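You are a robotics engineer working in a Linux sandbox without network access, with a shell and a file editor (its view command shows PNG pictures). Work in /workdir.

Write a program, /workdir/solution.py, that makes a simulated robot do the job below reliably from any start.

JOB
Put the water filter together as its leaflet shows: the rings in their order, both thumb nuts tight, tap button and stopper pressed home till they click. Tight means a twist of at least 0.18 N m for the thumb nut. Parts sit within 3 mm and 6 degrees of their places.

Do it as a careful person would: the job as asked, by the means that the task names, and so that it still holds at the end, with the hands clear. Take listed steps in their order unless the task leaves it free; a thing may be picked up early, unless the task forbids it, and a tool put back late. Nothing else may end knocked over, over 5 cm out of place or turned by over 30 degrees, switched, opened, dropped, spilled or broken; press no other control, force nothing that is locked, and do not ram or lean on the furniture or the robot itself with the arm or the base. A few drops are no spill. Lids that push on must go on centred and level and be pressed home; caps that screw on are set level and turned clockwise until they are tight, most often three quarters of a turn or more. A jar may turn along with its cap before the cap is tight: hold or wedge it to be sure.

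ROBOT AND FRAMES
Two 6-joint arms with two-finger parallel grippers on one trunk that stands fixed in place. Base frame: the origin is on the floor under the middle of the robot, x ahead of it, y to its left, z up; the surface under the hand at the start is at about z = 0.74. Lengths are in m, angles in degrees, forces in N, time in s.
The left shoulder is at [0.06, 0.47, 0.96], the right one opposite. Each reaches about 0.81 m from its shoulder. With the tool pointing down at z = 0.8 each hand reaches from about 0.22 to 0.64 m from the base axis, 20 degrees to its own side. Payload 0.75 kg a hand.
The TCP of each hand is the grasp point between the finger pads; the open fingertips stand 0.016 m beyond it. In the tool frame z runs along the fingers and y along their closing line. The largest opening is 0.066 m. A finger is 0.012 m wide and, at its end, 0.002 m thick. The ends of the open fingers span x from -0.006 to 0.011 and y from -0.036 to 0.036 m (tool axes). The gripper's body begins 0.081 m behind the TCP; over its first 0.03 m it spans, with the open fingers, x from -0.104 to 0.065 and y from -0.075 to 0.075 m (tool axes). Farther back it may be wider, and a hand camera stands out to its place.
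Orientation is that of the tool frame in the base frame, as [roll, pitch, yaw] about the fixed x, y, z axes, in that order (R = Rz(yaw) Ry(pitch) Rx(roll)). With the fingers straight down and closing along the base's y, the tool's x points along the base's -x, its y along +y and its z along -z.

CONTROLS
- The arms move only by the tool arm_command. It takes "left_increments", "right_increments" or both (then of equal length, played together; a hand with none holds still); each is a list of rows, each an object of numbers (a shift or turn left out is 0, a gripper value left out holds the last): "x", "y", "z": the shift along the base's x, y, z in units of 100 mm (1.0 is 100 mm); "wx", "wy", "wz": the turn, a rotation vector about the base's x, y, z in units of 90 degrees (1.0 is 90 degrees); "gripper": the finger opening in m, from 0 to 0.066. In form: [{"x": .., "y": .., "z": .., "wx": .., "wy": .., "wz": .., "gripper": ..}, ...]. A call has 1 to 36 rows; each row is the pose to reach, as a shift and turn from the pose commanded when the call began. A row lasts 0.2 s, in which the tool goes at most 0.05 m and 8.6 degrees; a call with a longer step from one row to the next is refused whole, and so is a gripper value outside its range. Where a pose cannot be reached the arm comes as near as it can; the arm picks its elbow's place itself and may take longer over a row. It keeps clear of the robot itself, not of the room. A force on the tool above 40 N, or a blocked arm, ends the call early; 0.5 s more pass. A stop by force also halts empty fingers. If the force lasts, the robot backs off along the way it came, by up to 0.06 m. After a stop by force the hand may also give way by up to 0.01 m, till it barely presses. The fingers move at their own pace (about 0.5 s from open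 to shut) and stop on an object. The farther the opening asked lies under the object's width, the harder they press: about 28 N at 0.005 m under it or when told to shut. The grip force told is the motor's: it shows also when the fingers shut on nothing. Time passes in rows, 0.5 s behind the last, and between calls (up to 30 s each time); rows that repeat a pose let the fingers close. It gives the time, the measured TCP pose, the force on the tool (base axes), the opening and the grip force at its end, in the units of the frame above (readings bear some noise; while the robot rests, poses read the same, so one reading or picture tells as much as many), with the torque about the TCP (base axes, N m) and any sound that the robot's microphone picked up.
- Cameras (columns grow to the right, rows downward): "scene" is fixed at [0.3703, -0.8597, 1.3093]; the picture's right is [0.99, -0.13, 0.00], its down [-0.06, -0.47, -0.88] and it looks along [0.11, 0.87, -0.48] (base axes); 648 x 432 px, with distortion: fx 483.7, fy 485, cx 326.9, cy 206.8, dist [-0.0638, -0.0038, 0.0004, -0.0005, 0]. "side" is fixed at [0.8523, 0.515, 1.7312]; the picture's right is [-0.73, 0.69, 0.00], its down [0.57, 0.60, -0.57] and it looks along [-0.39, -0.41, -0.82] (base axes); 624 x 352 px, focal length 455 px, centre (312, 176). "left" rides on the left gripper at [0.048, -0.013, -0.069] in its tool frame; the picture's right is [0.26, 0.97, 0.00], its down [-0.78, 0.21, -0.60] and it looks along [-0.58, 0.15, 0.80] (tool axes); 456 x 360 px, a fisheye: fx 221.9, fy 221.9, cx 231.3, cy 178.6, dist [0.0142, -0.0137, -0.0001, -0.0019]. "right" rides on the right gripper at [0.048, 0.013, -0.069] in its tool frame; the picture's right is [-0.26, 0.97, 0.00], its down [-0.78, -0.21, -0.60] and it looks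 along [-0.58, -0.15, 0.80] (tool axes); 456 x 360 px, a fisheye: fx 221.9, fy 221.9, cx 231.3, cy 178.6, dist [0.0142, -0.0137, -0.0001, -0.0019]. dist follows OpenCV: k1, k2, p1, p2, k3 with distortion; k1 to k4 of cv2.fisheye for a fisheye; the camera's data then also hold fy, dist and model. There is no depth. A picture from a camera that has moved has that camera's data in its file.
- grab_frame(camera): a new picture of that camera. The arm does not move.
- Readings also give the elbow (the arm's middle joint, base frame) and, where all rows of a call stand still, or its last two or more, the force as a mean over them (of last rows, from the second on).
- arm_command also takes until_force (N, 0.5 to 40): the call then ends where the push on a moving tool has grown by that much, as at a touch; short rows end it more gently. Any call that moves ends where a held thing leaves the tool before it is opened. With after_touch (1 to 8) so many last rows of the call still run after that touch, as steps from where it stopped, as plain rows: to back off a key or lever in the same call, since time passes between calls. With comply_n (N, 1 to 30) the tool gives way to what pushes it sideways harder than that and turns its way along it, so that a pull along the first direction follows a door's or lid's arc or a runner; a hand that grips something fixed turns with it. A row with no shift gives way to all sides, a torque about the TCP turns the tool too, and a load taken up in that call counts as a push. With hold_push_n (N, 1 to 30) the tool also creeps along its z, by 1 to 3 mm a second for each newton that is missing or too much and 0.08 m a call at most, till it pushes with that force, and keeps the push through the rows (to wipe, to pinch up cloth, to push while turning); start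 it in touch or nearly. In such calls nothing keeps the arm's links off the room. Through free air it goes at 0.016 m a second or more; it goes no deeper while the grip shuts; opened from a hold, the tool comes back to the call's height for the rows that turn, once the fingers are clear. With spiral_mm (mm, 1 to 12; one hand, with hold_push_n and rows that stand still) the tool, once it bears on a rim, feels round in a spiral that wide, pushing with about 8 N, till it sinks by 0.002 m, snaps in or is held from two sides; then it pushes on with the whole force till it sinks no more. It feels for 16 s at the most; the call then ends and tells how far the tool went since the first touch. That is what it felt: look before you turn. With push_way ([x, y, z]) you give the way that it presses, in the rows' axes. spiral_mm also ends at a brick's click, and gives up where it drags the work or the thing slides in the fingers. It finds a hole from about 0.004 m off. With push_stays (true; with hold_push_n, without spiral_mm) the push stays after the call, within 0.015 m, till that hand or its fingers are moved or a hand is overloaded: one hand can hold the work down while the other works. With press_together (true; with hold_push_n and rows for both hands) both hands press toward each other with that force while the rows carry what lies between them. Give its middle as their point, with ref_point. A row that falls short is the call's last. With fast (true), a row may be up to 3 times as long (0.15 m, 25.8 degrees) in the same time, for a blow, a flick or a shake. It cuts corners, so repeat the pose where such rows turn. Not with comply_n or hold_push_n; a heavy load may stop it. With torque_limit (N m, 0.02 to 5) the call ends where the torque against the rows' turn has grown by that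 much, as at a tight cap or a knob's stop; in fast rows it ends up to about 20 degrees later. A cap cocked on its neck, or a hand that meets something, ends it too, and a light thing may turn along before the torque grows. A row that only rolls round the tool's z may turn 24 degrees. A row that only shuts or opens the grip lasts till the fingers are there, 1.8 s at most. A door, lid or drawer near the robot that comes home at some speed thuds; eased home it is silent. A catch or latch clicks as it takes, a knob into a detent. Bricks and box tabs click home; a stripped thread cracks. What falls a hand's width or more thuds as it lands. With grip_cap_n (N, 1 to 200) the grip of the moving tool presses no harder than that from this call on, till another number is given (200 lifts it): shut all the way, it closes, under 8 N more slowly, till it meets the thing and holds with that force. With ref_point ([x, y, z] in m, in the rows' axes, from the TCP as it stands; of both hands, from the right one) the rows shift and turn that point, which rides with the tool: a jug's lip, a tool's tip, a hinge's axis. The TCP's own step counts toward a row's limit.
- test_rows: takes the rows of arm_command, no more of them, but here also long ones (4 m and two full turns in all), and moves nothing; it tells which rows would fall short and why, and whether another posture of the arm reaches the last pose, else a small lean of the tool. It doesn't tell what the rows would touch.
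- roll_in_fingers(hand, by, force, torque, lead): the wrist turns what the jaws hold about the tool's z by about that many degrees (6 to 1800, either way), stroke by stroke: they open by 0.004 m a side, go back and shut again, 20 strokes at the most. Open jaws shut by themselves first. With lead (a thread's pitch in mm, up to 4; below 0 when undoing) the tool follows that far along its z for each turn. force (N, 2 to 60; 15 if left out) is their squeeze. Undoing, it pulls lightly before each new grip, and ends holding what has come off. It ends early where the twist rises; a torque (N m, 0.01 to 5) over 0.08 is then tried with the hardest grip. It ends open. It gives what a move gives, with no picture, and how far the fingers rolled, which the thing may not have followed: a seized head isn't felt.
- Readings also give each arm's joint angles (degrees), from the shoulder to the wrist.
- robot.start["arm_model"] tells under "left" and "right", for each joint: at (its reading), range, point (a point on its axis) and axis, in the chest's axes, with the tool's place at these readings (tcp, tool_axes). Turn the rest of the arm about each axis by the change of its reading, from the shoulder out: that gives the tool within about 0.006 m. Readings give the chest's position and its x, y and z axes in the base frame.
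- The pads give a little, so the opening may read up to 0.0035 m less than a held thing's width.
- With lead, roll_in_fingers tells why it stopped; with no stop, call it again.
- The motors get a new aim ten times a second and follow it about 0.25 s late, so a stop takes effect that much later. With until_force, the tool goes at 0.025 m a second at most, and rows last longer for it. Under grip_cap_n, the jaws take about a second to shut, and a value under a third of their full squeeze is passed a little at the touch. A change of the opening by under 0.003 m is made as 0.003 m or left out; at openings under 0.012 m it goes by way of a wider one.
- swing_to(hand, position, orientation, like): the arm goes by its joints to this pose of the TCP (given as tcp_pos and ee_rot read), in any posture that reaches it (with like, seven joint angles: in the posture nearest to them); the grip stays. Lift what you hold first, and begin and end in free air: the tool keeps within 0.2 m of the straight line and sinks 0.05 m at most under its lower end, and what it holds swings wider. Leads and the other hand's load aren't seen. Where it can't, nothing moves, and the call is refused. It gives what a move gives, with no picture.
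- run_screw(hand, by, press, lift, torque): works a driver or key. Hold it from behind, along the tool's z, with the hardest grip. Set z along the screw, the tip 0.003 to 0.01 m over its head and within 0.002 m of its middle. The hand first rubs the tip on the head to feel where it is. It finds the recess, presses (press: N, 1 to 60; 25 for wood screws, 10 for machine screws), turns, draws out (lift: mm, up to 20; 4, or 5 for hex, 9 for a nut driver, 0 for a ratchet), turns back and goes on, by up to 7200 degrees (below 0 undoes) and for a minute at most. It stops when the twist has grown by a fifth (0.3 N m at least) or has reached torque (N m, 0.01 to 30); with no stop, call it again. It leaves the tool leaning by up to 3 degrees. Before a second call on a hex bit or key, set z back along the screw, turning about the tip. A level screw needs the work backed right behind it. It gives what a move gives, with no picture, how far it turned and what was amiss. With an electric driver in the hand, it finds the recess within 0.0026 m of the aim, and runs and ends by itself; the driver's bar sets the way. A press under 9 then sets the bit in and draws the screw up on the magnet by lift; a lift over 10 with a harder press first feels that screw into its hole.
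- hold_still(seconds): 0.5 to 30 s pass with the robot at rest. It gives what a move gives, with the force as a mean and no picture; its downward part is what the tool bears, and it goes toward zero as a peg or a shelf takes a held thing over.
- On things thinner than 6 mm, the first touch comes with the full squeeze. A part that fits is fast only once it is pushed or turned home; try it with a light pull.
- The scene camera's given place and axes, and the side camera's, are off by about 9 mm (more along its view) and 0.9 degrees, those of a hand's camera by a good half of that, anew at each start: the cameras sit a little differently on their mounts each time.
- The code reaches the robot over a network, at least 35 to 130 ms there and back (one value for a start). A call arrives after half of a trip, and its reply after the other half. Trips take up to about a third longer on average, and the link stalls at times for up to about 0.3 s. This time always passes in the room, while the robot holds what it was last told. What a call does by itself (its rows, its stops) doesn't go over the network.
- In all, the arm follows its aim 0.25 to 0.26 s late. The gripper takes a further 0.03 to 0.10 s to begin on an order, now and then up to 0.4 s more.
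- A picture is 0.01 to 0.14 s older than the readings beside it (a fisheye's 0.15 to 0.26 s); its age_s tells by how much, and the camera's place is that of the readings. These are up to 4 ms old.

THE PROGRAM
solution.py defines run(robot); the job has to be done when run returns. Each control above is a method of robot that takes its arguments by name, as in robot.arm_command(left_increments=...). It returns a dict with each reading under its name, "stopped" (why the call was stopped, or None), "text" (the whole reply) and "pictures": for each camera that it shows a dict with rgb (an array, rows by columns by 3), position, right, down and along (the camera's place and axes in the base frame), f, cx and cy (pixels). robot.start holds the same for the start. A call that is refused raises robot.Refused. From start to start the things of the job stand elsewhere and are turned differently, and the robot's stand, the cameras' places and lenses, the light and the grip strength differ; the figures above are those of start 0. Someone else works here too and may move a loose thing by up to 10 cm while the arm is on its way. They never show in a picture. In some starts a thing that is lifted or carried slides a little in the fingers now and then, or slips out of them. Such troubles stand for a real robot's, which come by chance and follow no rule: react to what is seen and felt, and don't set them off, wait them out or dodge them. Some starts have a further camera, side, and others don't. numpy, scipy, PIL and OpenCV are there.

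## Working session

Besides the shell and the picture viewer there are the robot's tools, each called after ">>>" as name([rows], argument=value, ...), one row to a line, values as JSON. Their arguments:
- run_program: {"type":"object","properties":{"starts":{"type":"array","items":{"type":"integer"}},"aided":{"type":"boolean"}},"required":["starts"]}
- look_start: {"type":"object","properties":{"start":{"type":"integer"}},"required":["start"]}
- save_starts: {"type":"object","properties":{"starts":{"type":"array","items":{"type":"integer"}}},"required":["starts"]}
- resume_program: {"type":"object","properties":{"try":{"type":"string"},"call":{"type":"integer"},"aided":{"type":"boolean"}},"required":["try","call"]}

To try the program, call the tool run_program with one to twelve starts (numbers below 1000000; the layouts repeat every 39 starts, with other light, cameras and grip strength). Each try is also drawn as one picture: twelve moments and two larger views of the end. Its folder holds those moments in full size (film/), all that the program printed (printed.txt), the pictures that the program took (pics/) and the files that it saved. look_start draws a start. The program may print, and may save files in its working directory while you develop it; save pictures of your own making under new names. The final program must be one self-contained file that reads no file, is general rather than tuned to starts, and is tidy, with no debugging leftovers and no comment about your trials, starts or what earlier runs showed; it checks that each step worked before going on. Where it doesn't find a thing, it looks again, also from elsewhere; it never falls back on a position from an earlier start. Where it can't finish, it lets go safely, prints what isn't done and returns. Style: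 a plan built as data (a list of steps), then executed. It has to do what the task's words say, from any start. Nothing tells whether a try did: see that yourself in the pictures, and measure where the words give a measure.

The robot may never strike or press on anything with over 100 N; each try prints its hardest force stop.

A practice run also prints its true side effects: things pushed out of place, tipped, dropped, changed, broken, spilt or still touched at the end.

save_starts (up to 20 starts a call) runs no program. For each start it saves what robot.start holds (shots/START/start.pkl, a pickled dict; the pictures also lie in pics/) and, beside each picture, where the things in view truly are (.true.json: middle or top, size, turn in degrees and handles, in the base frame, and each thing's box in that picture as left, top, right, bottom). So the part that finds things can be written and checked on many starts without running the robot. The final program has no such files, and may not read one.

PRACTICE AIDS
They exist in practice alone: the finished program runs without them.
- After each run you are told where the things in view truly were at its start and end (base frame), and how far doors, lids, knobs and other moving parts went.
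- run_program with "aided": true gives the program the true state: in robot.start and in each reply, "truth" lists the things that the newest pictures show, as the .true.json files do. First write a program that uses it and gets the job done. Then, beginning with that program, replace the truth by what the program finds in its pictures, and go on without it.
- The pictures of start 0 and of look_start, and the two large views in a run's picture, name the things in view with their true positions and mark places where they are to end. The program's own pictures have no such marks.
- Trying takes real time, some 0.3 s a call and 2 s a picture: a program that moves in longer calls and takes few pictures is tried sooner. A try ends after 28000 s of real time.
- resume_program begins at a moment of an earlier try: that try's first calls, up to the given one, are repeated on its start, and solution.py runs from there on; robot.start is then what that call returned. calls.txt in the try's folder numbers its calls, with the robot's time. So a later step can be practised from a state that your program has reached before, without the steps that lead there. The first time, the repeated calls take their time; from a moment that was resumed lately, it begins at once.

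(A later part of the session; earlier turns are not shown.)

>>> run_program(starts=[228,229,231,233,207,200,219,221,224,196,206,201], aided=false)

```text
start 228: the program ran to its end; ended at 2543 s after 1360 calls; force stops 0; side effects: none; picture: runs/046_start228/film.png
truly, at the start (base frame, m): filter base middle [0.507, -0.057, 0.861], turned -91.0 degrees; rubber seat middle [0.319, 0.04, 0.755], turned -126.0 degrees; mineral ring middle [0.392, 0.199, 0.761], turned 149.0 degrees; upper tank middle [0.606, 0.285, 0.804], turned 135.0 degrees; carbon ring middle [0.408, 0.272, 0.761], turned 102.0 degrees; ceramic candle middle [0.535, 0.084, 0.783], turned -31.0 degrees; rubber seat middle [0.314, -0.412, 0.756], turned -67.0 degrees; mineral ring middle [0.361, -0.509, 0.756], turned -134.0 degrees; carbon ring middle [0.313, -0.101, 0.758], turned 159.0 degrees; sand ring middle [0.374, 0.36, 0.761], turned -62.0 degrees; sand ring middle [0.656, -0.183, 0.758], turned -126.0 degrees; ceramic candle middle [0.373, -0.259, 0.783], turned -55.0 degrees; tank lid middle [0.54, -0.338, 0.769], turned -91.0 degrees; thumb nut middle [0.338, 0.302, 0.76], turned 73.0 degrees; thumb nut middle [0.421, -0.479, 0.76], turned 90.0 degrees; filler stopper middle [0.531, -0.488, 0.764], turned -101.0 degrees
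truly, at the end (base frame, m): filter base middle [0.504, -0.058, 0.861], turned -92.0 degrees; rubber seat middle [0.525, -0.019, 0.889], turned 115.0 degrees; mineral ring middle [0.525, -0.019, 0.903], turned -152.0 degrees; upper tank middle [0.524, -0.058, 0.937], turned 157.0 degrees; carbon ring middle [0.524, -0.02, 0.921], turned 150.0 degrees; ceramic candle middle [0.525, -0.02, 0.925], turned 4.0 degrees; rubber seat middle [0.522, -0.097, 0.889], turned -134.0 degrees; mineral ring middle [0.521, -0.097, 0.903], turned -1.0 degrees; carbon ring middle [0.521, -0.097, 0.921], turned -7.0 degrees; sand ring middle [0.524, -0.02, 0.939], turned -3.0 degrees; ceramic candle middle [0.522, -0.097, 0.925], turned 16.0 degrees; tank lid middle [0.524, -0.058, 0.999], turned -7.0 degrees; thumb nut middle [0.525, -0.02, 0.964], turned 63.0 degrees; thumb nut middle [0.522, -0.098, 0.964], turned 132.0 degrees; filler stopper middle [0.524, -0.058, 1.018], turned 7.0 degrees; tap button middle [0.407, -0.054, 0.823], turned 56.0 degrees
The filter is put together.

start 229: the program ran to its end; ended at 2479 s after 1244 calls; force stops 0; side effects: none; picture: runs/046_start229/film.png
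truly, at the start (base frame, m): filter base middle [0.46, -0.035, 0.861], turned -90.0 degrees; rubber seat middle [0.301, 0.015, 0.756], turned -143.0 degrees; mineral ring middle [0.327, 0.166, 0.761], turned -118.0 degrees; upper tank middle [0.564, 0.228, 0.804], turned 175.0 degrees; carbon ring middle [0.443, 0.415, 0.757], turned 117.0 degrees; ceramic candle middle [0.409, 0.318, 0.783], turned -166.0 degrees; rubber seat middle [0.271, -0.452, 0.755], turned -31.0 degrees; mineral ring middle [0.33, -0.232, 0.761], turned -69.0 degrees; carbon ring middle [0.399, -0.369, 0.761], turned -54.0 degrees; sand ring middle [0.324, 0.381, 0.761], turned 105.0 degrees; sand ring middle [0.416, -0.282, 0.761], turned -165.0 degrees; ceramic candle middle [0.499, -0.185, 0.783], turned -54.0 degrees; tank lid middle [0.557, -0.346, 0.769], turned -179.0 degrees; thumb nut middle [0.279, 0.281, 0.76], turned 41.0 degrees; thumb nut middle [0.292, -0.343, 0.76], turned -41.0 degrees; filler stopper middle [0.619, -0.187, 0.753], turned -157.0 degrees
truly, at the end (base frame, m): filter base middle [0.416, -0.034, 0.861], turned -90.0 degrees; rubber seat middle [0.435, 0.004, 0.889], turned -180.0 degrees; mineral ring middle [0.436, 0.004, 0.903], turned -47.0 degrees; upper tank middle [0.437, -0.034, 0.937], turned -153.0 degrees; ceramic candle middle [0.436, 0.004, 0.925], turned -123.0 degrees; rubber seat middle [0.437, -0.073, 0.889], turned -117.0 degrees; mineral ring middle [0.436, -0.073, 0.903], turned -130.0 degrees; carbon ring middle [0.436, -0.073, 0.921], turned -102.0 degrees; sand ring middle [0.436, 0.004, 0.939], turned 166.0 degrees; sand ring middle [0.436, -0.073, 0.939], turned 131.0 degrees; ceramic candle middle [0.437, -0.073, 0.925],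 turned -68.0 degrees; tank lid middle [0.437, -0.034, 0.999], turned 169.0 degrees; thumb nut middle [0.436, 0.005, 0.964], turned 25.0 degrees; thumb nut middle [0.436, -0.073, 0.964], turned 156.0 degrees; filler stopper middle [0.437, -0.034, 1.018], turned -123.0 degrees; tap button middle [0.32, -0.035, 0.823], turned 66.0 degrees
The filter is put together.

start 231: the program ran to its end; ended at 2487 s after 1252 calls; force stops 0; side effects: none; picture: runs/046_start231/film.png
truly, at the start (base frame, m): filter base middle [0.507, -0.042, 0.861], turned -91.0 degrees; rubber seat middle [0.331, 0.073, 0.756], turned 9.0 degrees; mineral ring middle [0.317, 0.165, 0.757], turned -102.0 degrees; upper tank middle [0.584, 0.351, 0.804], turned -79.0 degrees; carbon ring middle [0.635, 0.154, 0.761], turned -34.0 degrees; ceramic candle middle [0.349, -0.018, 0.783], turned 26.0 degrees; rubber seat middle [0.364, -0.461, 0.756], turned -102.0 degrees; mineral ring middle [0.358, -0.302, 0.761], turned -87.0 degrees; carbon ring middle [0.426, -0.263, 0.761], turned 144.0 degrees; sand ring middle [0.46, 0.211, 0.761], turned -58.0 degrees; sand ring middle [0.312, -0.1, 0.758], turned -75.0 degrees; ceramic candle middle [0.338, -0.19, 0.783], turned 12.0 degrees; tank lid middle [0.597, -0.331, 0.769], turned 174.0 degrees; thumb nut middle [0.367, 0.324, 0.76], turned 95.0 degrees; thumb nut middle [0.454, -0.412, 0.76], turned -164.0 degrees; filler stopper middle [0.608, -0.195, 0.764], turned -91.0 degrees
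truly, at the end (base frame, m): filter base middle [0.505, -0.044, 0.861], turned -93.0 degrees; rubber seat middle [0.527, -0.005, 0.889], turned 79.0 degrees; upper tank middle [0.525, -0.044, 0.937], turned -171.0 degrees; carbon ring middle [0.526, -0.006, 0.921], turned -37.0 degrees; ceramic candle middle [0.527, -0.006, 0.925], turned -22.0 degrees; rubber seat middle [0.522, -0.084, 0.889], turned -153.0 degrees; mineral ring middle [0.523, -0.083, 0.903], turned -175.0 degrees; carbon ring middle [0.523, -0.083, 0.921], turned 67.0 degrees; sand ring middle [0.526, -0.006, 0.939], turned -145.0 degrees; sand ring middle [0.523, -0.083, 0.939], turned 112.0 degrees; ceramic candle middle [0.523, -0.083, 0.925], turned -70.0 degrees; tank lid middle [0.525, -0.044, 0.999], turned 162.0 degrees; thumb nut middle [0.526, -0.006, 0.964], turned 57.0 degrees; thumb nut middle [0.522, -0.084, 0.964], turned 67.0 degrees; filler stopper middle [0.525, -0.044, 1.018], turned -103.0 degrees; tap button middle [0.408, -0.038, 0.823], turned -44.0 degrees
The filter is put together.

start 233: the program ran to its end; ended at 9460 s after 3446 calls; force stops 0; side effects: none; picture: runs/046_start233/film.png
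truly, at the start (base frame, m): filter base middle [0.514, 0.001, 0.861], turned -92.0 degrees; rubber seat middle [0.349, 0.121, 0.756], turned 175.0 degrees; mineral ring middle [0.579, 0.137, 0.761], turned -35.0 degrees; upper tank middle [0.625, 0.351, 0.804], turned -112.0 degrees; carbon ring middle [0.592, 0.203, 0.761], turned -161.0 degrees; ceramic candle middle [0.459, 0.149, 0.783], turned -92.0 degrees; rubber seat middle [0.349, -0.366, 0.756], turned -83.0 degrees; mineral ring middle [0.347, -0.175, 0.761], turned 83.0 degrees; carbon ring middle [0.359, -0.442, 0.757], turned 126.0 degrees; sand ring middle [0.337, 0.351, 0.759], turned -17.0 degrees; sand ring middle [0.343, -0.016, 0.761], turned 103.0 degrees; ceramic candle middle [0.447, -0.141, 0.783], turned -92.0 degrees; tank lid middle [0.569, -0.37, 0.769], turned 165.0 degrees; thumb nut middle [0.47, 0.455, 0.751], turned -80.0 degrees; thumb nut middle [0.586, -0.212, 0.76], turned 82.0 degrees; filler stopper middle [0.421, -0.274, 0.764], turned 149.0 degrees
truly, at the end (base frame, m): filter base middle [0.514, 0.001, 0.861], turned -92.0 degrees; rubber seat middle [0.534, 0.039, 0.889], turned -128.0 degrees; mineral ring middle [0.579, 0.137, 0.761], turned -35.0 degrees; upper tank middle [0.625, 0.351, 0.804], turned -112.0 degrees; carbon ring middle [0.535, 0.039, 0.903], turned 151.0 degrees; ceramic candle middle [0.459, 0.149, 0.783], turned -92.0 degrees; rubber seat middle [0.532, -0.039, 0.889], turned 25.0 degrees; mineral ring middle [0.532, -0.039, 0.903], turned 169.0 degrees; carbon ring middle [0.532, -0.039, 0.921], turned -86.0 degrees; sand ring middle [0.337, 0.351, 0.759], turned -17.0 degrees; sand ring middle [0.343, -0.016, 0.761], turned 103.0 degrees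; ceramic candle middle [0.447, -0.141, 0.783], turned -92.0 degrees; tank lid middle [0.569, -0.37, 0.769], turned 165.0 degrees; thumb nut middle [0.469, 0.455, 0.751], turned -80.0 degrees; thumb nut middle [0.586, -0.212, 0.76], turned 82.0 degrees; filler stopper middle [0.421, -0.274, 0.764], turned 149.0 degrees
Stopped, because the rows must be a list of 1 to 36 entries. Not done: fit a carbon ring, fit a sand ring, fit a sand ring, fit a ceramic candle, fit a ceramic candle, fit a thumb nut, fit a thumb nut, tighten a thumb nut, tighten a thumb nut, fit the upper tank, fit the tank lid, fit the filler stopper, press the filler stopper.

start 207: the program ran to its end; ended at 2483 s after 1278 calls; force stops 0; side effects: none; picture: runs/046_start207/film.png
truly, at the start (base frame, m): filter base middle [0.463, -0.001, 0.861], turned -91.0 degrees; rubber seat middle [0.285, 0.042, 0.756], turned 149.0 degrees; mineral ring middle [0.272, 0.204, 0.758], turned 92.0 degrees; upper tank middle [0.506, 0.279, 0.804], turned -91.0 degrees; carbon ring middle [0.349, 0.217, 0.761], turned 103.0 degrees; ceramic candle middle [0.431, 0.139, 0.783], turned -73.0 degrees; rubber seat middle [0.383, -0.3, 0.756], turned 61.0 degrees; mineral ring middle [0.295, -0.445, 0.759], turned 179.0 degrees; carbon ring middle [0.353, -0.424, 0.761], turned -6.0 degrees; sand ring middle [0.31, 0.448, 0.758], turned 72.0 degrees; sand ring middle [0.27, -0.063, 0.759], turned -105.0 degrees; ceramic candle middle [0.388, -0.14, 0.783], turned -17.0 degrees; tank lid middle [0.559, -0.357, 0.769], turned -112.0 degrees; thumb nut middle [0.486, 0.393, 0.76], turned -3.0 degrees; thumb nut middle [0.29, -0.333, 0.76], turned -78.0 degrees; filler stopper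 middle [0.62, 0.067, 0.757], turned -12.0 degrees
truly, at the end (base frame, m): filter base middle [0.416, -0.006, 0.861], turned -91.0 degrees; rubber seat middle [0.436, 0.032, 0.889], turned 113.0 degrees; mineral ring middle [0.436, 0.032, 0.903], turned -111.0 degrees; upper tank middle [0.436, -0.006, 0.937], turned -55.0 degrees; carbon ring middle [0.436, 0.032, 0.921], turned 18.0 degrees; ceramic candle middle [0.436, 0.032, 0.925], turned -86.0 degrees; rubber seat middle [0.435, -0.045, 0.889], turned 0.0 degrees; mineral ring middle [0.435, -0.045, 0.903], turned -17.0 degrees; carbon ring middle [0.435, -0.045, 0.921], turned -67.0 degrees; sand ring middle [0.436, 0.032, 0.939], turned -87.0 degrees; sand ring middle [0.435, -0.046, 0.939], turned 122.0 degrees; ceramic candle middle [0.436, -0.045, 0.925], turned -65.0 degrees; tank lid middle [0.436, -0.006, 0.999], turned -142.0 degrees; thumb nut middle [0.435, -0.045, 0.964], turned 114.0 degrees; filler stopper middle [0.436, -0.006, 1.018], turned -96.0 degrees; tap button middle [0.319, -0.005, 0.823], turned -15.0 degrees
The filter is put together.

start 200: the program ran to its end; ended at 2963 s after 1445 calls; force stops 0; side effects: none; picture: runs/046_start200/film.png
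truly, at the start (base frame, m): filter base middle [0.56, -0.035, 0.861], turned -90.0 degrees; rubber seat middle [0.415, 0.109, 0.756], turned 105.0 degrees; mineral ring middle [0.552, 0.394, 0.761], turned -152.0 degrees; upper tank middle [0.599, 0.245, 0.804], turned -90.0 degrees; carbon ring middle [0.478, 0.426, 0.755], turned 114.0 degrees; ceramic candle middle [0.516, 0.098, 0.783], turned 88.0 degrees; rubber seat middle [0.404, -0.49, 0.752], turned -8.0 degrees; mineral ring middle [0.417, -0.313, 0.761], turned -90.0 degrees; carbon ring middle [0.436, -0.242, 0.761], turned 8.0 degrees; sand ring middle [0.384, 0.412, 0.758], turned 144.0 degrees; sand ring middle [0.413, -0.056, 0.761], turned 107.0 degrees; ceramic candle middle [0.438, -0.383, 0.783], turned 6.0 degrees; tank lid middle [0.604, -0.286, 0.769], turned 138.0 degrees; thumb nut middle [0.481, 0.281, 0.76], turned 5.0 degrees; thumb nut middle [0.569, -0.456, 0.76], turned -153.0 degrees; filler stopper middle [0.36, -0.214, 0.753], turned -142.0 degrees
truly, at the end (base frame, m): filter base middle [0.569, -0.027, 0.861], turned -81.0 degrees; rubber seat middle [0.581, 0.014, 0.889], turned 29.0 degrees; mineral ring middle [0.582, 0.014, 0.903], turned -98.0 degrees; upper tank middle [0.67, 0.347, 0.803], turned -69.0 degrees; carbon ring middle [0.582, 0.014, 0.921], turned 11.0 degrees; ceramic candle middle [0.581, 0.015, 0.925], turned 58.0 degrees; rubber seat middle [0.594, -0.063, 0.889], turned 118.0 degrees; mineral ring middle [0.594, -0.062, 0.903], turned 14.0 degrees; carbon ring middle [0.594, -0.062, 0.921], turned -56.0 degrees; sand ring middle [0.582, 0.015, 0.939], turned 0.0 degrees; ceramic candle middle [0.595, -0.062, 0.925], turned -35.0 degrees; tank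 lid middle [0.603, -0.286, 0.769], turned 138.0 degrees; thumb nut middle [0.582, 0.014, 0.964], turned -129.0 degrees; thumb nut middle [0.594, -0.063, 0.964], turned 118.0 degrees; filler stopper middle [0.358, -0.214, 0.753], turned -142.0 degrees; tap button middle [0.474, -0.043, 0.823], turned 123.0 degrees
Stopped, because there is no room to turn the thumb nut. Not done: tighten a thumb nut, fit the upper tank, fit the tank lid, fit the filler stopper, press the filler stopper.

start 219: the program ran to its end; ended at 4786 s after 2101 calls; force stops 1, the hardest at 44 N; side effects: wf tank on the floor; picture: runs/046_start219/film.png
truly, at the start (base frame, m): filter base middle [0.494, -0.038, 0.861], turned -91.0 degrees; rubber seat middle [0.318, -0.027, 0.756], turned -177.0 degrees; mineral ring middle [0.552, 0.113, 0.761], turned -70.0 degrees; upper tank middle [0.589, 0.248, 0.804], turned 92.0 degrees; carbon ring middle [0.633, 0.103, 0.761], turned -107.0 degrees; ceramic candle middle [0.374, 0.157, 0.783], turned -2.0 degrees; rubber seat middle [0.326, -0.372, 0.756], turned 74.0 degrees; mineral ring middle [0.522, -0.161, 0.761], turned -178.0 degrees; carbon ring middle [0.347, -0.475, 0.761], turned -62.0 degrees; sand ring middle [0.43, 0.422, 0.755], turned -122.0 degrees; sand ring middle [0.322, -0.112, 0.761], turned 53.0 degrees; ceramic candle middle [0.451, -0.269, 0.783], turned 1.0 degrees; tank lid middle [0.597, -0.336, 0.769], turned -92.0 degrees; thumb nut middle [0.541, 0.372, 0.76], turned 21.0 degrees; thumb nut middle [0.404, -0.331, 0.76], turned -36.0 degrees; filler stopper middle [0.419, -0.453, 0.764], turned 124.0 degrees
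truly, at the end (base frame, m): filter base middle [0.406, -0.046, 0.861], turned -97.0 degrees; rubber seat middle [0.43, -0.01, 0.889], turned 10.0 degrees; mineral ring middle [0.43, -0.009, 0.903], turned -89.0 degrees; upper tank middle [-0.754, 0.49, 0.086], turned 47.0 degrees; carbon ring middle [0.43, -0.009, 0.921], turned -102.0 degrees; ceramic candle middle [0.43, -0.009, 0.925], turned -71.0 degrees; rubber seat middle [0.42, -0.087, 0.889], turned 110.0 degrees; mineral ring middle [0.421, -0.086, 0.903], turned 141.0 degrees; carbon ring middle [0.421, -0.086, 0.921], turned 3.0 degrees; sand ring middle [0.43, -0.009, 0.939], turned 141.0 degrees; sand ring middle [0.421, -0.086, 0.939], turned 119.0 degrees; ceramic candle middle [0.421, -0.086, 0.925], turned 20.0 degrees; tank lid middle [0.597, -0.336, 0.769], turned -92.0 degrees; thumb nut middle [0.43, -0.009, 0.964], turned -160.0 degrees; thumb nut middle [0.421, -0.087, 0.964], turned -82.0 degrees; filler stopper middle [0.419, -0.453, 0.764], turned 124.0 degrees
Stopped, because no upper tank was found. Not done: fit the upper tank, fit the tank lid, fit the filler stopper, press the filler stopper.

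start 221: the program ran to its end; ended at 2745 s after 1396 calls; force stops 0; side effects: none; picture: runs/046_start221/film.png
truly, at the start (base frame, m): filter base middle [0.458, -0.073, 0.861], turned -89.0 degrees; rubber seat middle [0.314, 0.184, 0.756], turned -180.0 degrees; mineral ring middle [0.373, 0.319, 0.761], turned 180.0 degrees; upper tank middle [0.608, 0.159, 0.803], turned 149.0 degrees; carbon ring middle [0.398, 0.154, 0.761], turned 144.0 degrees; ceramic candle middle [0.288, -0.175, 0.783], turned -4.0 degrees; rubber seat middle [0.274, -0.449, 0.754], turned 84.0 degrees; mineral ring middle [0.31, -0.07, 0.761], turned -157.0 degrees; carbon ring middle [0.323, -0.525, 0.758], turned 31.0 degrees; sand ring middle [0.42, 0.225, 0.761], turned -95.0 degrees; sand ring middle [0.417, -0.444, 0.761], turned -45.0 degrees; ceramic candle middle [0.286, -0.354, 0.783], turned 101.0 degrees; tank lid middle [0.562, -0.35, 0.769], turned -87.0 degrees; thumb nut middle [0.303, 0.407, 0.748], turned -29.0 degrees; thumb nut middle [0.38, -0.219, 0.76], turned -137.0 degrees; filler stopper middle [0.666, -0.13, 0.752], turned 159.0 degrees
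truly, at the end (base frame, m): filter base middle [0.42, -0.076, 0.861], turned -88.0 degrees; rubber seat middle [0.438, -0.037, 0.889], turned 93.0 degrees; mineral ring middle [0.439, -0.036, 0.903], turned 73.0 degrees; upper tank middle [0.44, -0.076, 0.937], turned 149.0 degrees; carbon ring middle [0.439, -0.036, 0.921], turned 73.0 degrees; ceramic candle middle [0.438, -0.037, 0.925], turned -64.0 degrees; rubber seat middle [0.442, -0.115, 0.889], turned 23.0 degrees; mineral ring middle [0.442, -0.114, 0.903], turned 106.0 degrees; carbon ring middle [0.442, -0.114, 0.921], turned 99.0 degrees; sand ring middle [0.439, -0.036, 0.939], turned -179.0 degrees; sand ring middle [0.442, -0.114, 0.939], turned -8.0 degrees; ceramic candle middle [0.442, -0.114, 0.925], turned 89.0 degrees; tank lid middle [0.441, -0.076, 0.999], turned -53.0 degrees; thumb nut middle [0.439, -0.036, 0.964], turned 92.0 degrees; thumb nut middle [0.441, -0.114, 0.964], turned 77.0 degrees; filler stopper middle [0.441, -0.076, 1.018], turned 27.0 degrees
The filter is put together.

start 224: the program ran to its end; ended at 2518 s after 1355 calls; force stops 0; side effects: none; picture: runs/046_start224/film.png
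truly, at the start (base frame, m): filter base middle [0.461, -0.03, 0.861], turned -88.0 degrees; rubber seat middle [0.267, -0.04, 0.754], turned 147.0 degrees; mineral ring middle [0.312, 0.148, 0.761], turned -88.0 degrees; upper tank middle [0.498, 0.324, 0.804], turned -174.0 degrees; carbon ring middle [0.283, 0.36, 0.761], turned -32.0 degrees; ceramic candle middle [0.365, 0.241, 0.783], turned 179.0 degrees; rubber seat middle [0.39, -0.472, 0.756], turned -67.0 degrees; mineral ring middle [0.328, -0.313, 0.761], turned -88.0 degrees; carbon ring middle [0.311, -0.176, 0.761], turned -93.0 degrees; sand ring middle [0.575, 0.195, 0.761], turned 22.0 degrees; sand ring middle [0.412, -0.304, 0.761], turned -178.0 degrees; ceramic candle middle [0.394, -0.226, 0.783], turned -101.0 degrees; tank lid middle [0.558, -0.362, 0.769], turned -165.0 degrees; thumb nut middle [0.248, 0.239, 0.754], turned -92.0 degrees; thumb nut middle [0.399, -0.358, 0.76], turned -171.0 degrees; filler stopper middle [0.66, -0.079, 0.752], turned 37.0 degrees
truly, at the end (base frame, m): filter base middle [0.46, -0.028, 0.861], turned -86.0 degrees; rubber seat middle [0.477, 0.013, 0.889], turned -114.0 degrees; mineral ring middle [0.477, 0.012, 0.903], turned -158.0 degrees; upper tank middle [0.48, -0.026, 0.937], turned 81.0 degrees; carbon ring middle [0.477, 0.013, 0.921], turned -139.0 degrees; ceramic candle middle [0.478, 0.012, 0.925], turned 95.0 degrees; rubber seat middle [0.482, -0.066, 0.889], turned 79.0 degrees; mineral ring middle [0.482, -0.065, 0.903], turned -174.0 degrees; carbon ring middle [0.482, -0.065, 0.921], turned -163.0 degrees; sand ring middle [0.477, 0.013, 0.939], turned -77.0 degrees; sand ring middle [0.482, -0.065, 0.939], turned 136.0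 degrees; ceramic candle middle [0.483, -0.065, 0.925], turned -148.0 degrees; tank lid middle [0.48, -0.026, 0.999], turned 172.0 degrees; thumb nut middle [0.477, 0.013, 0.964], turned -54.0 degrees; thumb nut middle [0.482, -0.065, 0.964], turned -141.0 degrees; filler stopper middle [0.48, -0.026, 1.018], turned 62.0 degrees
The filter is put together.

start 196: the program ran to its end; ended at 2652 s after 1363 calls; force stops 0; side effects: none; picture: runs/046_start196/film.png
truly, at the start (base frame, m): filter base middle [0.495, -0.024, 0.861], turned -90.0 degrees; rubber seat middle [0.317, 0.068, 0.756], turned 24.0 degrees; mineral ring middle [0.353, 0.199, 0.761], turned -85.0 degrees; upper tank middle [0.626, 0.286, 0.804], turned 75.0 degrees; carbon ring middle [0.478, 0.402, 0.761], turned -177.0 degrees; ceramic candle middle [0.433, 0.121, 0.783], turned -90.0 degrees; rubber seat middle [0.355, -0.386, 0.756], turned -90.0 degrees; mineral ring middle [0.285, -0.307, 0.749], turned 17.0 degrees; carbon ring middle [0.33, -0.232, 0.761], turned -57.0 degrees; sand ring middle [0.326, 0.328, 0.761], turned -176.0 degrees; sand ring middle [0.33, 0.0, 0.761], turned 73.0 degrees; ceramic candle middle [0.417, -0.235, 0.783], turned 26.0 degrees; tank lid middle [0.557, -0.422, 0.769], turned 97.0 degrees; thumb nut middle [0.319, 0.393, 0.76], turned -109.0 degrees; thumb nut middle [0.504, -0.262, 0.76], turned -61.0 degrees; filler stopper middle [0.56, -0.169, 0.764], turned -1.0 degrees
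truly, at the end (base frame, m): filter base middle [0.496, -0.022, 0.861], turned -87.0 degrees; rubber seat middle [0.514, 0.018, 0.889], turned 96.0 degrees; mineral ring middle [0.514, 0.018, 0.903], turned -157.0 degrees; upper tank middle [0.516, -0.021, 0.937], turned -8.0 degrees; carbon ring middle [0.514, 0.018, 0.921], turned 89.0 degrees; ceramic candle middle [0.514, 0.018, 0.925], turned -147.0 degrees; rubber seat middle [0.518, -0.06, 0.889], turned 44.0 degrees; mineral ring middle [0.517, -0.059, 0.903], turned 79.0 degrees; carbon ring middle [0.517, -0.059, 0.921], turned 29.0 degrees; sand ring middle [0.514, 0.018, 0.939], turned -121.0 degrees; sand ring middle [0.517, -0.059, 0.939], turned 100.0 degrees; ceramic candle middle [0.517, -0.059, 0.925], turned -41.0 degrees; tank lid middle [0.516, -0.021, 0.999], turned -155.0 degrees; thumb nut middle [0.514, 0.018, 0.964], turned -140.0 degrees; thumb nut middle [0.517, -0.06, 0.964], turned -60.0 degrees; filler stopper middle [0.516, -0.021, 1.018], turned -26.0 degrees
The filter is put together.

start 206: the program ran to its end; ended at 2571 s after 1292 calls; force stops 0; side effects: none; picture: runs/046_start206/film.png
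truly, at the start (base frame, m): filter base middle [0.504, 0.009, 0.861], turned -91.0 degrees; rubber seat middle [0.328, 0.059, 0.756], turned -53.0 degrees; mineral ring middle [0.316, 0.198, 0.759], turned -117.0 degrees; upper tank middle [0.544, 0.319, 0.804], turned 97.0 degrees; carbon ring middle [0.396, 0.29, 0.761], turned -119.0 degrees; ceramic candle middle [0.475, 0.15, 0.783], turned -24.0 degrees; rubber seat middle [0.326, -0.199, 0.756], turned 141.0 degrees; mineral ring middle [0.329, -0.277, 0.761], turned 95.0 degrees; carbon ring middle [0.489, -0.44, 0.757], turned 80.0 degrees; sand ring middle [0.576, 0.153, 0.761], turned -179.0 degrees; sand ring middle [0.536, -0.124, 0.761], turned -174.0 degrees; ceramic candle middle [0.467, -0.133, 0.783], turned -177.0 degrees; tank lid middle [0.568, -0.272, 0.769], turned -2.0 degrees; thumb nut middle [0.491, 0.459, 0.753], turned -49.0 degrees; thumb nut middle [0.424, -0.222, 0.76], turned -90.0 degrees; filler stopper middle [0.667, -0.11, 0.757], turned -45.0 degrees
truly, at the end (base frame, m): filter base middle [0.501, 0.007, 0.861], turned -87.0 degrees; rubber seat middle [0.519, 0.047, 0.889], turned 24.0 degrees; mineral ring middle [0.519, 0.047, 0.903], turned 34.0 degrees; upper tank middle [0.521, 0.008, 0.937], turned 141.0 degrees; carbon ring middle [0.519, 0.047, 0.921], turned 150.0 degrees; ceramic candle middle [0.519, 0.047, 0.925], turned -54.0 degrees; rubber seat middle [0.523, -0.031, 0.889], turned 56.0 degrees; mineral ring middle [0.523, -0.03, 0.903], turned 27.0 degrees; carbon ring middle [0.523, -0.03, 0.921], turned -106.0 degrees; sand ring middle [0.519, 0.048, 0.939], turned -139.0 degrees; ceramic candle middle [0.523, -0.03, 0.925], turned 139.0 degrees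; tank lid middle [0.521, 0.008, 0.999], turned -26.0 degrees; thumb nut middle [0.518, 0.047, 0.964], turned 72.0 degrees; thumb nut middle [0.522, -0.031, 0.964], turned 76.0 degrees; filler stopper middle [0.521, 0.008, 1.018], turned 3.0 degrees; tap button middle [0.405, 0.002, 0.823], turned 15.0 degrees
The filter is put together.

start 201: the program ran to its end; ended at 2764 s after 1288 calls; force stops 0; side effects: none; picture: runs/046_start201/film.png
truly, at the start (base frame, m): filter base middle [0.458, -0.103, 0.861], turned -88.0 degrees; rubber seat middle [0.288, -0.008, 0.756], turned 91.0 degrees; mineral ring middle [0.451, 0.355, 0.755], turned -162.0 degrees; upper tank middle [0.493, 0.2, 0.804], turned 10.0 degrees; carbon ring middle [0.331, 0.18, 0.761], turned -58.0 degrees; ceramic candle middle [0.393, 0.04, 0.783], turned -88.0 degrees; rubber seat middle [0.294, -0.483, 0.756], turned -38.0 degrees; mineral ring middle [0.405, -0.452, 0.761], turned -152.0 degrees; carbon ring middle [0.286, -0.2, 0.761], turned 167.0 degrees; sand ring middle [0.248, 0.117, 0.755], turned -175.0 degrees; sand ring middle [0.303, -0.077, 0.761], turned 122.0 degrees; ceramic candle middle [0.32, -0.378, 0.783], turned -63.0 degrees; tank lid middle [0.559, -0.457, 0.769], turned -169.0 degrees; thumb nut middle [0.326, 0.267, 0.76], turned 30.0 degrees; thumb nut middle [0.415, -0.543, 0.76], turned 153.0 degrees; filler stopper middle [0.675, -0.084, 0.752], turned -160.0 degrees
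truly, at the end (base frame, m): filter base middle [0.414, -0.109, 0.861], turned -90.0 degrees; rubber seat middle [0.434, -0.071, 0.889], turned 77.0 degrees; mineral ring middle [0.434, -0.07, 0.903], turned -150.0 degrees; upper tank middle [0.434, -0.109, 0.937], turned 55.0 degrees; carbon ring middle [0.434, -0.07, 0.921], turned -159.0 degrees; ceramic candle middle [0.434, -0.07, 0.925], turned -32.0 degrees; rubber seat middle [0.434, -0.148, 0.889], turned 20.0 degrees; mineral ring middle [0.434, -0.148, 0.903], turned -118.0 degrees; carbon ring middle [0.434, -0.148, 0.921], turned 116.0 degrees; sand ring middle [0.433, -0.07, 0.939], turned -59.0 degrees; sand ring middle [0.434, -0.148, 0.939], turned 179.0 degrees; ceramic candle middle [0.434, -0.148, 0.925], turned -41.0 degrees; tank lid middle [0.434, -0.109, 0.999], turned -121.0 degrees; thumb nut middle [0.434, -0.07, 0.964], turned 14.0 degrees; thumb nut middle [0.434, -0.148, 0.964], turned 133.0 degrees; filler stopper middle [0.434, -0.109, 1.018], turned -67.0 degrees
The filter is put together.
```

```bash
cd /workdir; python summ.py 046 | cut -c1-1100
```

```text
046_start196 prepare@72 F S | f:rubb@156 ? L. | f:mine-@307 L..... | f:cera@585 !(  7 (right hand): the held thing left the tool; th) X(right arm was stopped: stopped in row ) B L. | t:thum@813 s19 T s T s B | t:thum-@985 s23 T s T s B | f:uppe@1162 L..... | f:lid@1242 B L. || last p:fill cpu 145.96
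046_start200 prepare@69 F F S S | f:cera-@640 L... L. | f:thum@728 B L. | t:thum@821 s22 T s T s B | t:thum-@1052 s18 T s7 T s6 T s X(thumb nut does not turn tight) B X(there is no room to turn thumb nut) B X(there is no room to turn thumb nut) B X(there is no room to turn thumb nut) || last t:thum- cpu 153.17
046_start201 prepare@71 F D B S | f:btn@130 X(tap button is no longer where it was) B ? F F S S L.. | t:thum@875 s9 T s T s B | t:thum-@1002 s10 T s T s | f:lid@1136 B L. | f:fill@1193 S L. || last p:fill cpu 190.54
046_start206 f:btn@69 S L. | f:sand-@499 S L. | t:thum@736 s20 T s T s T s B | t:thum-@901 s20 T s T s B | f:lid@1111 B L. | f:fill@1165 S L.... || last p:fill cpu 174.68
046_start207 prepare@72 F D B S | f:btn@128 ? S L. | f:carb-@469 L.... | t:thum@836 s14 T s T s B | t:thum-@974 s15 T s T s | f:lid@1143 B L. || last p:fill cpu 176.28
046_start219 prepare@72 F D B D F S B S F F X(upper tank does not lie well in finger) B | f:btn@236 L...... | f:mine-@476 !(  2 (left hand): the force on the tool passed its ) X(left arm was stopped: stopped in row 2) B !(thud, thud ) L.. | f:sand-@688 ? L.. | t:thum@927 s9 T s T s B | t:thum-@1053 s16 T s T s | f:uppe@1188 ? X(no upper tank was found) B ? X(no upper tank was found) B ? X(no upper tank was found) B ? X(no upper tank was found) B ? X(no upper tank was found) || last f:uppe cpu 340.31
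046_start221 prepare@72 F D F S B S | f:carb@416 ? L. | f:carb-@473 L.... | f:thum-@816 S L... | t:thum@899 s9 T s T s B | t:thum-@1025 s16 T s T s | f:lid@1223 B L.. | f:fill@1286 S L.. || last p:fill cpu 189.05
046_start224 f:mine@238 ? L. | f:carb-@380 L.... | f:cera@544 L.... | f:thum-@725 S L... L. | t:thum@827 s16 T s T s B | t:thum-@979 s19 T s T s B | f:lid@1183 B L... | f:fill@1260 S L. || last p:fill cpu 171.54
046_start228 f:btn@69 X(fingers missed tap button) B ? L.... | t:thum@804 s16 T s T s B | t:thum-@955 s23 T s T s T s B | f:uppe@1136 B L. | f:lid@1194 B L.... || last p:fill cpu 143.16
046_start229 prepare@71 F D B S | f:sand@518 ? L. | t:thum@829 s10 T s T s | t:thum-@926 s17 T s T s T s | f:lid@1116 B L. || last p:fill cpu 160.18
046_start231 f:thum@595 L.... | t:thum@706 s18 T s T s B | t:thum-@875 s24 T s T s T s B | f:lid@1113 B L.. || last p:fill cpu 126.23
046_start233 survey@1 ? ? ? ? ? ? ? ? ? ? | prepare@201 ? X(carbon ring is no longer where it was) B | f:rubb-@320 X(rubber seat is no longer where it was) B ? ? ? ? ? L. | f:carb@532 ? ? ? ? ? ? ? ? L. | f:carb-@699 ? ? ? ? ? ? ? ? ? ? ? ? ? ? || last f:carb- cpu 848.97
```

```bash
cd /workdir; head -150 runs/046_start233/out.txt | cut -c1-170
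```

```text
survey [1 0s] 
  rec 0.2728 carbon ring[784.3, -604.2, 759.5]t68
  =inspect  from carbon ring[784.2, -602.4, 758.4]t64  
  rec 0.2018 carbon ring[514.0, -650.2, 758.5]t51
  =inspect  from carbon ring[516.5, -653.0, 769.9]t65  
  rec 0.2383 carbon ring[720.1, 348.6, 770.3]t89
  =inspect  from carbon ring[734.0, 352.8, 749.0]t0  
  rec 0.1187 carbon ring[638.6, 626.6, 762.8]t89
  =inspect  from carbon ring[637.0, 629.0, 749.0]t0  
  search [92 254s] base tap button rubber seat mineral ring carbon ring sand ring ceramic candle thumb nut upper tank tank lid filler stopper
    rec 0.2034 carbon ring[765.9, -593.4, 759.2]t82
    =inspect  from carbon ring[762.2, -593.4, 758.2]t87  
    rec 0.2196 carbon ring[524.1, -663.0, 758.1]t63
    =inspect  from carbon ring[527.7, -661.0, 757.0]t54  
    rec 0.2299 carbon ring[754.3, -136.5, 762.5]t89
    =inspect  from carbon ring[755.1, -130.9, 759.8]t59  
    rec 0.1161 carbon ring[715.2, 363.4, 761.4]t82
    =inspect  from carbon ring[730.1, 358.8, 754.0]t51  
    rec 0.3913 carbon ring[765.3, -590.3, 758.1]t72
    =inspect  from carbon ring[762.2, -593.4, 759.3]t87  
    rec 0.2739 carbon ring[157.9, -558.7, 766.2]t53
    =inspect  from carbon ring[160.0, -565.7, 761.6]t69  
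    rec 0.5463 carbon ring[157.8, -526.2, 761.8]t58
    =inspect carbon ring[157.8, -526.2, 761.8]t58 from carbon ring[160.2, -527.9, 759.2]t71  
prepare [201 547s] 
  rec 0.2643 carbon ring[152.3, -531.9, 756.6]t54
  =inspect  from carbon ring[157.8, -526.2, 761.8]t58  
  XX prepare Trouble the carbon ring is no longer where it was
recover [205 562s] 
find_base_again [208 566s] 
  =measure_base  True [532.1  -0.4] 177.4 a0.58 
prepare [223 614s] 
fit [223 614s] fit the tap button 0
  search [223 614s] 
  rec 0.6153 tap button[373.0, 37.5, 760.7]t0
  =inspect tap button[373.0, 37.5, 760.7]t0 from tap button[372.4, 37.7, 760.6]t0  
  =plan_move left lean12 c0.4 ->FINAL  
  pick [231 656s] tap button[373.0, 37.5, 760.7]t0 left lean12 c0.4 ->FINAL
    =close_in 0.0005835 aside[ 0.6 -0.1] 
    =see_in_hand  [ 3.8  0.1 11.7] ax[-12.1  -0. ] a0.63 op26.7 
  =see_in_hand  [ 4.   0.1 11.3] ax[-12.1  -0. ] a0.70 op26.7 
  =base_stands  True a0.57 
  line_up [250 690s] left fit the tap button 0
    =close_in 0.0001046 aside[-0.5  0. ] 
    =see_in_hand  [ 3.8  0.1 11.6] ax[-12.1  -0. ] a0.70 op26.7 
  !! 261 snap None
  =lower 0.0002308  
  =check  1 miss[ 0.2 -0.   0. ] a0.65  
press [267 710s] press the tap button 0
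fit [267 710s] fit a rubber seat 39
  search [267 710s] 
  rec 0.8201 rubber seat[347.5, -366.6, 756.1]t0
  =inspect rubber seat[347.5, -366.6, 756.1]t0 from rubber seat[347.1, -366.6, 756.5]t0  
  =plan_move right lean30 c2.6 ->FINAL  
  pick [272 725s] rubber seat[347.5, -366.6, 756.1]t0 right lean30 c2.6 ->FINAL
    =close_in 1.971e-05 aside[ 0.4 -1.2] 
    =see_in_hand  [ 5.7  0.1 13.1] ax[-30.   0.] a0.85 op52.8 
  =see_in_hand  [ 6.   0.1 12.9] ax[-30.   0.] a0.89 op52.8 
  =base_stands  True a0.65 
  line_up [291 754s] right fit a rubber seat 39
    =close_in -0.001858 aside[ 0.5 -0.2] 
    =see_in_hand  [ 6.   0.1 13. ] ax[-30.   0.] a0.87 op52.8 
  =lower 0.002289  
  =check  1 miss[-0.4  0.1  0. ] a0.91  
fit [320 794s] fit a rubber seat -39
  search [320 794s] 
  rec 0.8993 rubber seat[349.0, 121.2, 756.5]t0
  =inspect rubber seat[349.0, 121.2, 756.5]t0 from rubber seat[348.1, 121.0, 756.5]t0  
  =plan_move left lean30 c1.9 ->FINAL  
  pick [325 809s] rubber seat[349.0, 121.2, 756.5]t0 left lean30 c1.9 ->FINAL
    XX pick Trouble the rubber seat is no longer where it was
recover [327 815s] 
find_base_again [330 819s] 
  =measure_base  True [532.2  -0.7] 177.5 a0.57 
fit [344 866s] fit a rubber seat -39
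  search [344 866s] 
  rec 0.3342 rubber seat[340.9, 112.0, 783.3]t85
  =inspect  from rubber seat[349.0, 121.2, 756.5]t0  
  search [350 884s] 
    rec 0.0399 carbon ring[278.5, -25.9, 749.0]t0
    =inspect  from carbon ring[281.2, -27.2, 757.0]t65  
    rec 0.2496 carbon ring[187.7, 49.1, 776.3]t69
    =inspect  from carbon ring[187.8, 45.2, 766.6]t77  
    rec 0.1236 carbon ring[211.4, 185.7, 763.1]t61
    =inspect  from carbon ring[212.8, 186.0, 749.0]t0  
    rec 0.2672 carbon ring[277.4, -3.3, 764.9]t82
    =inspect  from carbon ring[280.5, -6.4, 755.8]t65  
  rec 0.8729 rubber seat[375.2, 180.1, 756.7]t0
  =inspect rubber seat[375.2, 180.1, 756.7]t0 from rubber seat[375.0, 179.7, 756.4]t0  
  =plan_move left lean30 c1.9 ->FINAL  
  pick [388 1008s] rubber seat[375.2, 180.1, 756.7]t0 left lean30 c1.9 ->FINAL
    =close_in 0.000192 aside[0.7 0.9] 
    =see_in_hand  [ 4.3  0.2 14.3] ax[-30.  -0.] a0.87 op52.5 
  =see_in_hand  [ 4.5  0.2 14.3] ax[-30.  -0.] a0.87 op52.5 
  =base_stands  True a0.69 
  line_up [406 1036s] left fit a rubber seat -39
    =close_in -0.001288 aside[0.3 0.2] 
    =see_in_hand  [ 4.5  0.2 14.2] ax[-30.  -0.] a0.89 op52.5 
  =lower 0.001277  
  =check  1 miss[-0.2  0.   0. ] a0.92  
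fit [430 1069s] fit a mineral ring 39
  search [430 1069s] 
  rec 0.6272 mineral ring[345.4, -175.1, 760.9]t0
  =inspect mineral ring[345.4, -175.1, 760.9]t0 from mineral ring[344.9, -175.2, 761.1]t0  
  =plan_move right lean30 c1.2 ->FINAL  
  pick [435 1086s] mineral ring[345.4, -175.1, 760.9]t0 right lean30 c1.2 ->FINAL
    =close_in 0.0009972 aside[0.9 1.9] 
    =see_in_hand  [ 4.1  0.1 13.3] ax[-29.8   0. ] a0.83 op39.0 
  =see_in_hand  [ 4.4  0.1 12.9] ax[-29.8   0. ] a0.85 op39.0 
  =base_stands  True a0.67 
  line_up [452 1112s] right fit a mineral ring 39
    =close_in -0.005235 aside[-1.4  0.3] 
    =see_in_hand  [ 4.3  0.1 13.1] ax[-29.8   0. ] a0.85 op39.0 
    =close_in -0.001071 aside[-1.6 -0. ] 
    =see_in_hand  [ 4.4  0.1 13. ] ax[-29.8   0. ] a0.87 op39.0 
    =close_in 0.0005479 aside[-0.7  0.3] 
    =see_in_hand  [ 4.4  0.1 13. ] ax[-29.8   0. ] a0.87 op39.0 
  =lower 0.0007615  
  =check  1 miss[-0.5  0.2  0. ] a0.92  
fit [488 1156s] fit a mineral ring -39
  search [488 1156s] 
  rec 0.8505 mineral ring[591.8, 202.3, 761.0]t0
  =inspect mineral ring[591.8, 202.3, 761.0]t0 from mineral ring[591.1, 202.1, 760.9]t0  
  =plan_move left lean30 c0.8 ->FINAL  
  pick [493 1172s] mineral ring[591.8, 202.3, 761.0]t0 left lean30 c0.8 ->FINAL
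    =close_in 0.0008211 aside[-0.1  0.1] 
    =see_in_hand  [ 4.   0.2 12.3] ax[-30.   0.] a0.78 op38.9 
  =see_in_hand  [ 4.1  0.1 12.2] ax[-30.   0.] a0.77 op38.9 
  =base_stands  True a0.73 
  line_up [509 1197s] left fit a mineral ring -39
    =close_in -0.00301 aside[-0.2  0.3] 
    =see_in_hand  [ 4.1  0.2 12.1] ax[-30.   0.] a0.73 op38.9 
  =lower 0.0007201  
  =check  1 miss[ 0.1 -0.3  0. ] a0.73  
fit [532 1226s] fit a carbon ring 39
  search [532 1226s] 
    rec 0.3853 carbon ring[765.0, -590.4, 757.9]t73
    =inspect  from carbon ring[762.7, -593.9, 757.6]t87  
    rec 0.3391 carbon ring[163.0, 582.2, 763.3]t60
    =inspect  from carbon ring[163.1, 583.7, 758.8]t70  
    rec 0.2936 carbon ring[160.4, -589.5, 759.5]t69
    =inspect  from carbon ring[159.9, -589.6, 762.0]t70  
    rec 0.1354 carbon ring[726.9, 351.7, 759.0]t49
    =inspect  from carbon ring[733.4, 355.2, 749.0]t0  
    rec 0.3945 carbon ring[759.4, -589.5, 760.2]t73
    =inspect  from carbon ring[762.7, -593.9, 757.6]t87  
    rec 0.2938 carbon ring[161.1, -589.7, 760.9]t69
    =inspect  from carbon ring[159.9, -589.6, 762.0]t70  
    rec 0.2639 carbon ring[755.7, -144.2, 760.3]t87
    =inspect  from carbon ring[755.6, -138.3, 758.1]t54  
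```

```bash
cd /workdir; cat dev.py | head -120; cat y1.py
```

```text
import sys,glob
for _f in sorted(glob.glob('/workdir/src/*.py')): exec(compile(open(_f).read(),_f,'exec'))
from lib_dev import *
np.set_printoptions(precision=2,suppress=True,linewidth=200)
def eul(e): return Rotation.from_euler('xyz',e,degrees=True).as_matrix()
def dots(a,uvs,k=2,col=(0,255,0),r=12):
    for u in uvs: cv2.circle(a,tuple(np.rint(((u+.5)*k-.5)*16).astype(int)),r,col,-1,cv2.LINE_AA,4)
    return a
from scipy.optimize import least_squares
KIND={k.name:k for k in KINDS}; KIND['filter base']=BASE
def true_thing(o):
    k=KIND[o['name']]; c=np.array(o['centre'])
    if k is BASE:
        y=rad(o['yaw']); return Thing(k,pose([c[0]-0.0195*math.sin(y),c[1]+0.0195*math.cos(y),BOARD],turn([0,0,y-math.pi/2])),np.array([1e-3,1e-3,1e-5,1e-5,1e-5,0.01]))
    if o['tilt']==0:
        z=min((TABLE,BOARD),key=lambda z:abs(z-o['foot_top_z'][0])); c[2]=z-k.bottom if abs(z-o['foot_top_z'][0])<0.002 else c[2]
        return Thing(k,pose(c),np.array([3e-4,3e-4,1e-4,1e-4,1e-4,1e-4]))
def log_views(run,cals=None):
    log=pickle.load(open(run+'/log.pkl','rb')); st=log[0][2]; out=[]; last=st
    cals=cals or {h:Calibration([0.06,0.47 if h=='left' else -0.47,0.96],inverse(pose(st[h+'_tcp_pos'],eul(st[h+'_ee_rot'])))@Picture(st['pictures'][h]).read_pose) for h in HANDS}
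    for i,(name,k,r) in enumerate(log):
        if 'left_tcp_pos' in r: last=r
        if name=='grab_frame' and k['camera'] in HANDS:
            h=k['camera']; v=View(Picture(r['pictures'][h]),cals[h],cals[h].read_angles(pose(last[h+'_tcp_pos'],eul(last[h+'_ee_rot']))),last[h+'_opening']); v.i=i; v.h=h; v.truth=r.get('truth'); out.append(v)
    return out,cals,log
def overlay(v,things,k=2,others=(),gam=1):
    a=up((255*(v.picture.rgb/255.)**gam).astype(np.uint8),k)
    for t in things:
        e=expected_edges(v,t,list(things)+list(others))
        if e: dots(a,e.pixels[e.outline],k,r=10+2*k); dots(a,e.pixels[~e.outline],k,(255,0,255),r=10+2*k)
    return a
import time
def survey_views(run):
    V,cals,log=log_views(run)
    for h,c in cals.items():
        vs=[v for v in V if v.h==h]; M=mount_from_fingers([v.picture for v in vs],c.read_mount,vs[0].opening)
        c.expected[12:]=c.errors[12:]=difference(c.read_mount,M)
    return V,cals,log
def ortho(V,z,f,cell=0.002):
    xs=np.arange(0.78,0.16,-cell); ys=np.arange(0.68,-0.68,-cell); G=np.stack([*np.meshgrid(xs,ys,indexing='ij'),np.full((len(xs),len(ys)),z)],-1); S=0;W=1e-6
    for v in V:
        C=v.camera(); P=carry(inverse(C),G.reshape(-1,3)); d=norm(P,axis=1); ok=d<0.6; ok[ok]=v.sees(P[ok],[],C); w=(ok*((C[2,3]-z)/d**2)**2).reshape(G.shape[:2])[...,None]
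        S=S+w*v.picture.sample(v.picture.project(P).reshape(*G.shape[:2],2),f(v.picture)).reshape(*G.shape[:2],-1); W=W+w
    return S/W
def cached(s,run='030'):
    V,cals,log=survey_views(glob.glob(f'runs/{run}_start{s}')[0]); calibrate_roughly(V); return V,cals,log
def heat(m,top): a=(m[::-1,::-1]/top*255).clip(0,255).astype(np.uint8); return np.dstack([a]*3)
def err(t,T):
    c=[np.array(o['centre']) for o in T if o['name']==t.kind.name]
    return min(((t.place-x)*1e3 for x in c),key=norm) if c else np.zeros(3)
def judge(room,V,T):
    tr=lambda t,G=np.eye(4): min([o for o in T if o['name']==t.kind.name],key=lambda o:norm(carry(G,t.place)-o['centre']),default=None)
    P=[(t.place,tr(t)['centre']) for t in room.things if tr(t) and tr(t)['tilt']==0 and norm(err(t,T))<20 and t.kind is not TANK]; A,B=np.array(P)[:,0],np.array(P)[:,1]
    R=Rotation.align_vectors(B-B.mean(0),A-A.mean(0))[0].as_matrix(); G=pose(B.mean(0)-R@A.mean(0),R); out=[]; worst=0
    for t in room.things:
        o=tr(t,G); a=agreement(best_views(V,t.place,[x for x in room.things if x is not t],6),t,room.things)
        if t.kind is BASE:
            b=[true_thing(o) for o in T if o['name']=='filter base'][0]; d=difference(b.pose,G@t.pose)*np.r_[[1e3]*3,[57.3]*3]; out.insert(0,f'base {d[[0,1,2,5]].round(1)}'+' BAD'*int(abs(d[5])>1.5))
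        elif o is None: out.append(f'btn{t.place.round(2)} {tilt_of(t.pose):.0f} a{a:.2f}')
        else:
            e=norm(carry(G,t.place)-o['centre'])*1e3; ti=tilt_of(t.pose); dt=min(abs(ti-o['tilt']),abs(180-ti-o['tilt']) if t.kind.two_faced else 999); worst=max(worst,e)
            if e>2.5 or dt>5 or a<0.55: out.append(f"{t.kind.name[:6]} e{e:.1f} tilt {ti:.0f}/{o['tilt']} a{a:.2f}")
    out+=[f'LACKS {k.name}' for k in KINDS if room.lacks(k)]
    return f'G{np.degrees(turn_vector(R)).round(1)}{((B-A).mean(0)*1e3).round(1)} worst {worst:.1f} | '+' | '.join(out)

View.tool=lambda v:v.camera()@inverse(v.calibration.mount())
class Run:
    def __init__(s,run):
        s.log=pickle.load(open(run+'/log.pkl','rb')); s.snaps=pickle.load(open(run+'/snaps.pkl','rb')); st=s.log[0][2]
        s.cals={h:Calibration([0.06,0.47 if h=='left' else -0.47,0.96],inverse(pose(st[h+'_tcp_pos'],eul(st[h+'_ee_rot'])))@Picture(st['pictures'][h]).read_pose) for h in HANDS}
        s.set(len(s.log))
    def snap(s,call): return [x for x in s.snaps if x['call']<=call][-1]
    def set(s,call):
        x=s.snap(call)
        for h,e in zip(HANDS,x['errors']): s.cals[h].errors=e.copy(); s.cals[h].expected[12:]=e[12:]
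        s.things=[Thing(KIND[k],p.copy(),holder=None if h is None else s.cals[HANDS[h]]) for k,p,h,b in x['things']]; s.built=[t for t,y in zip(s.things,x['things']) if y[3]]; s.board=x['board']; return s.things
    def view(s,i):
        n,k,r=s.log[i]; h=k['camera']; last=[x[2] for x in s.log[:i] if 'left_tcp_pos' in x[2]][-1]; p=dict(r['pictures'][h]); p['rgb']=cv2.imdecode(p['rgb'],1)
        v=View(Picture(p),s.cals[h],s.cals[h].read_angles(pose(last[h+'_tcp_pos'],eul(last[h+'_ee_rot']))),last[h+'_opening']); v.i=i; v.h=h; v.truth=r.get('truth'); return v
    def grabs(s,a=0,b=10**9): return [i for i,x in enumerate(s.log) if x[0]=='grab_frame' and a<=i<b]
from dev import *
R=Run(sys.argv[1]); ims=[]
for i in map(int,sys.argv[2:]):
    i=R.grabs(i)[0]; T=R.set(i); v=R.view(i); ims.append(overlay(v,[t for t in T],k=2 if len(sys.argv)<6 else 1)); print(i)
tile(ims,'a',2)
```

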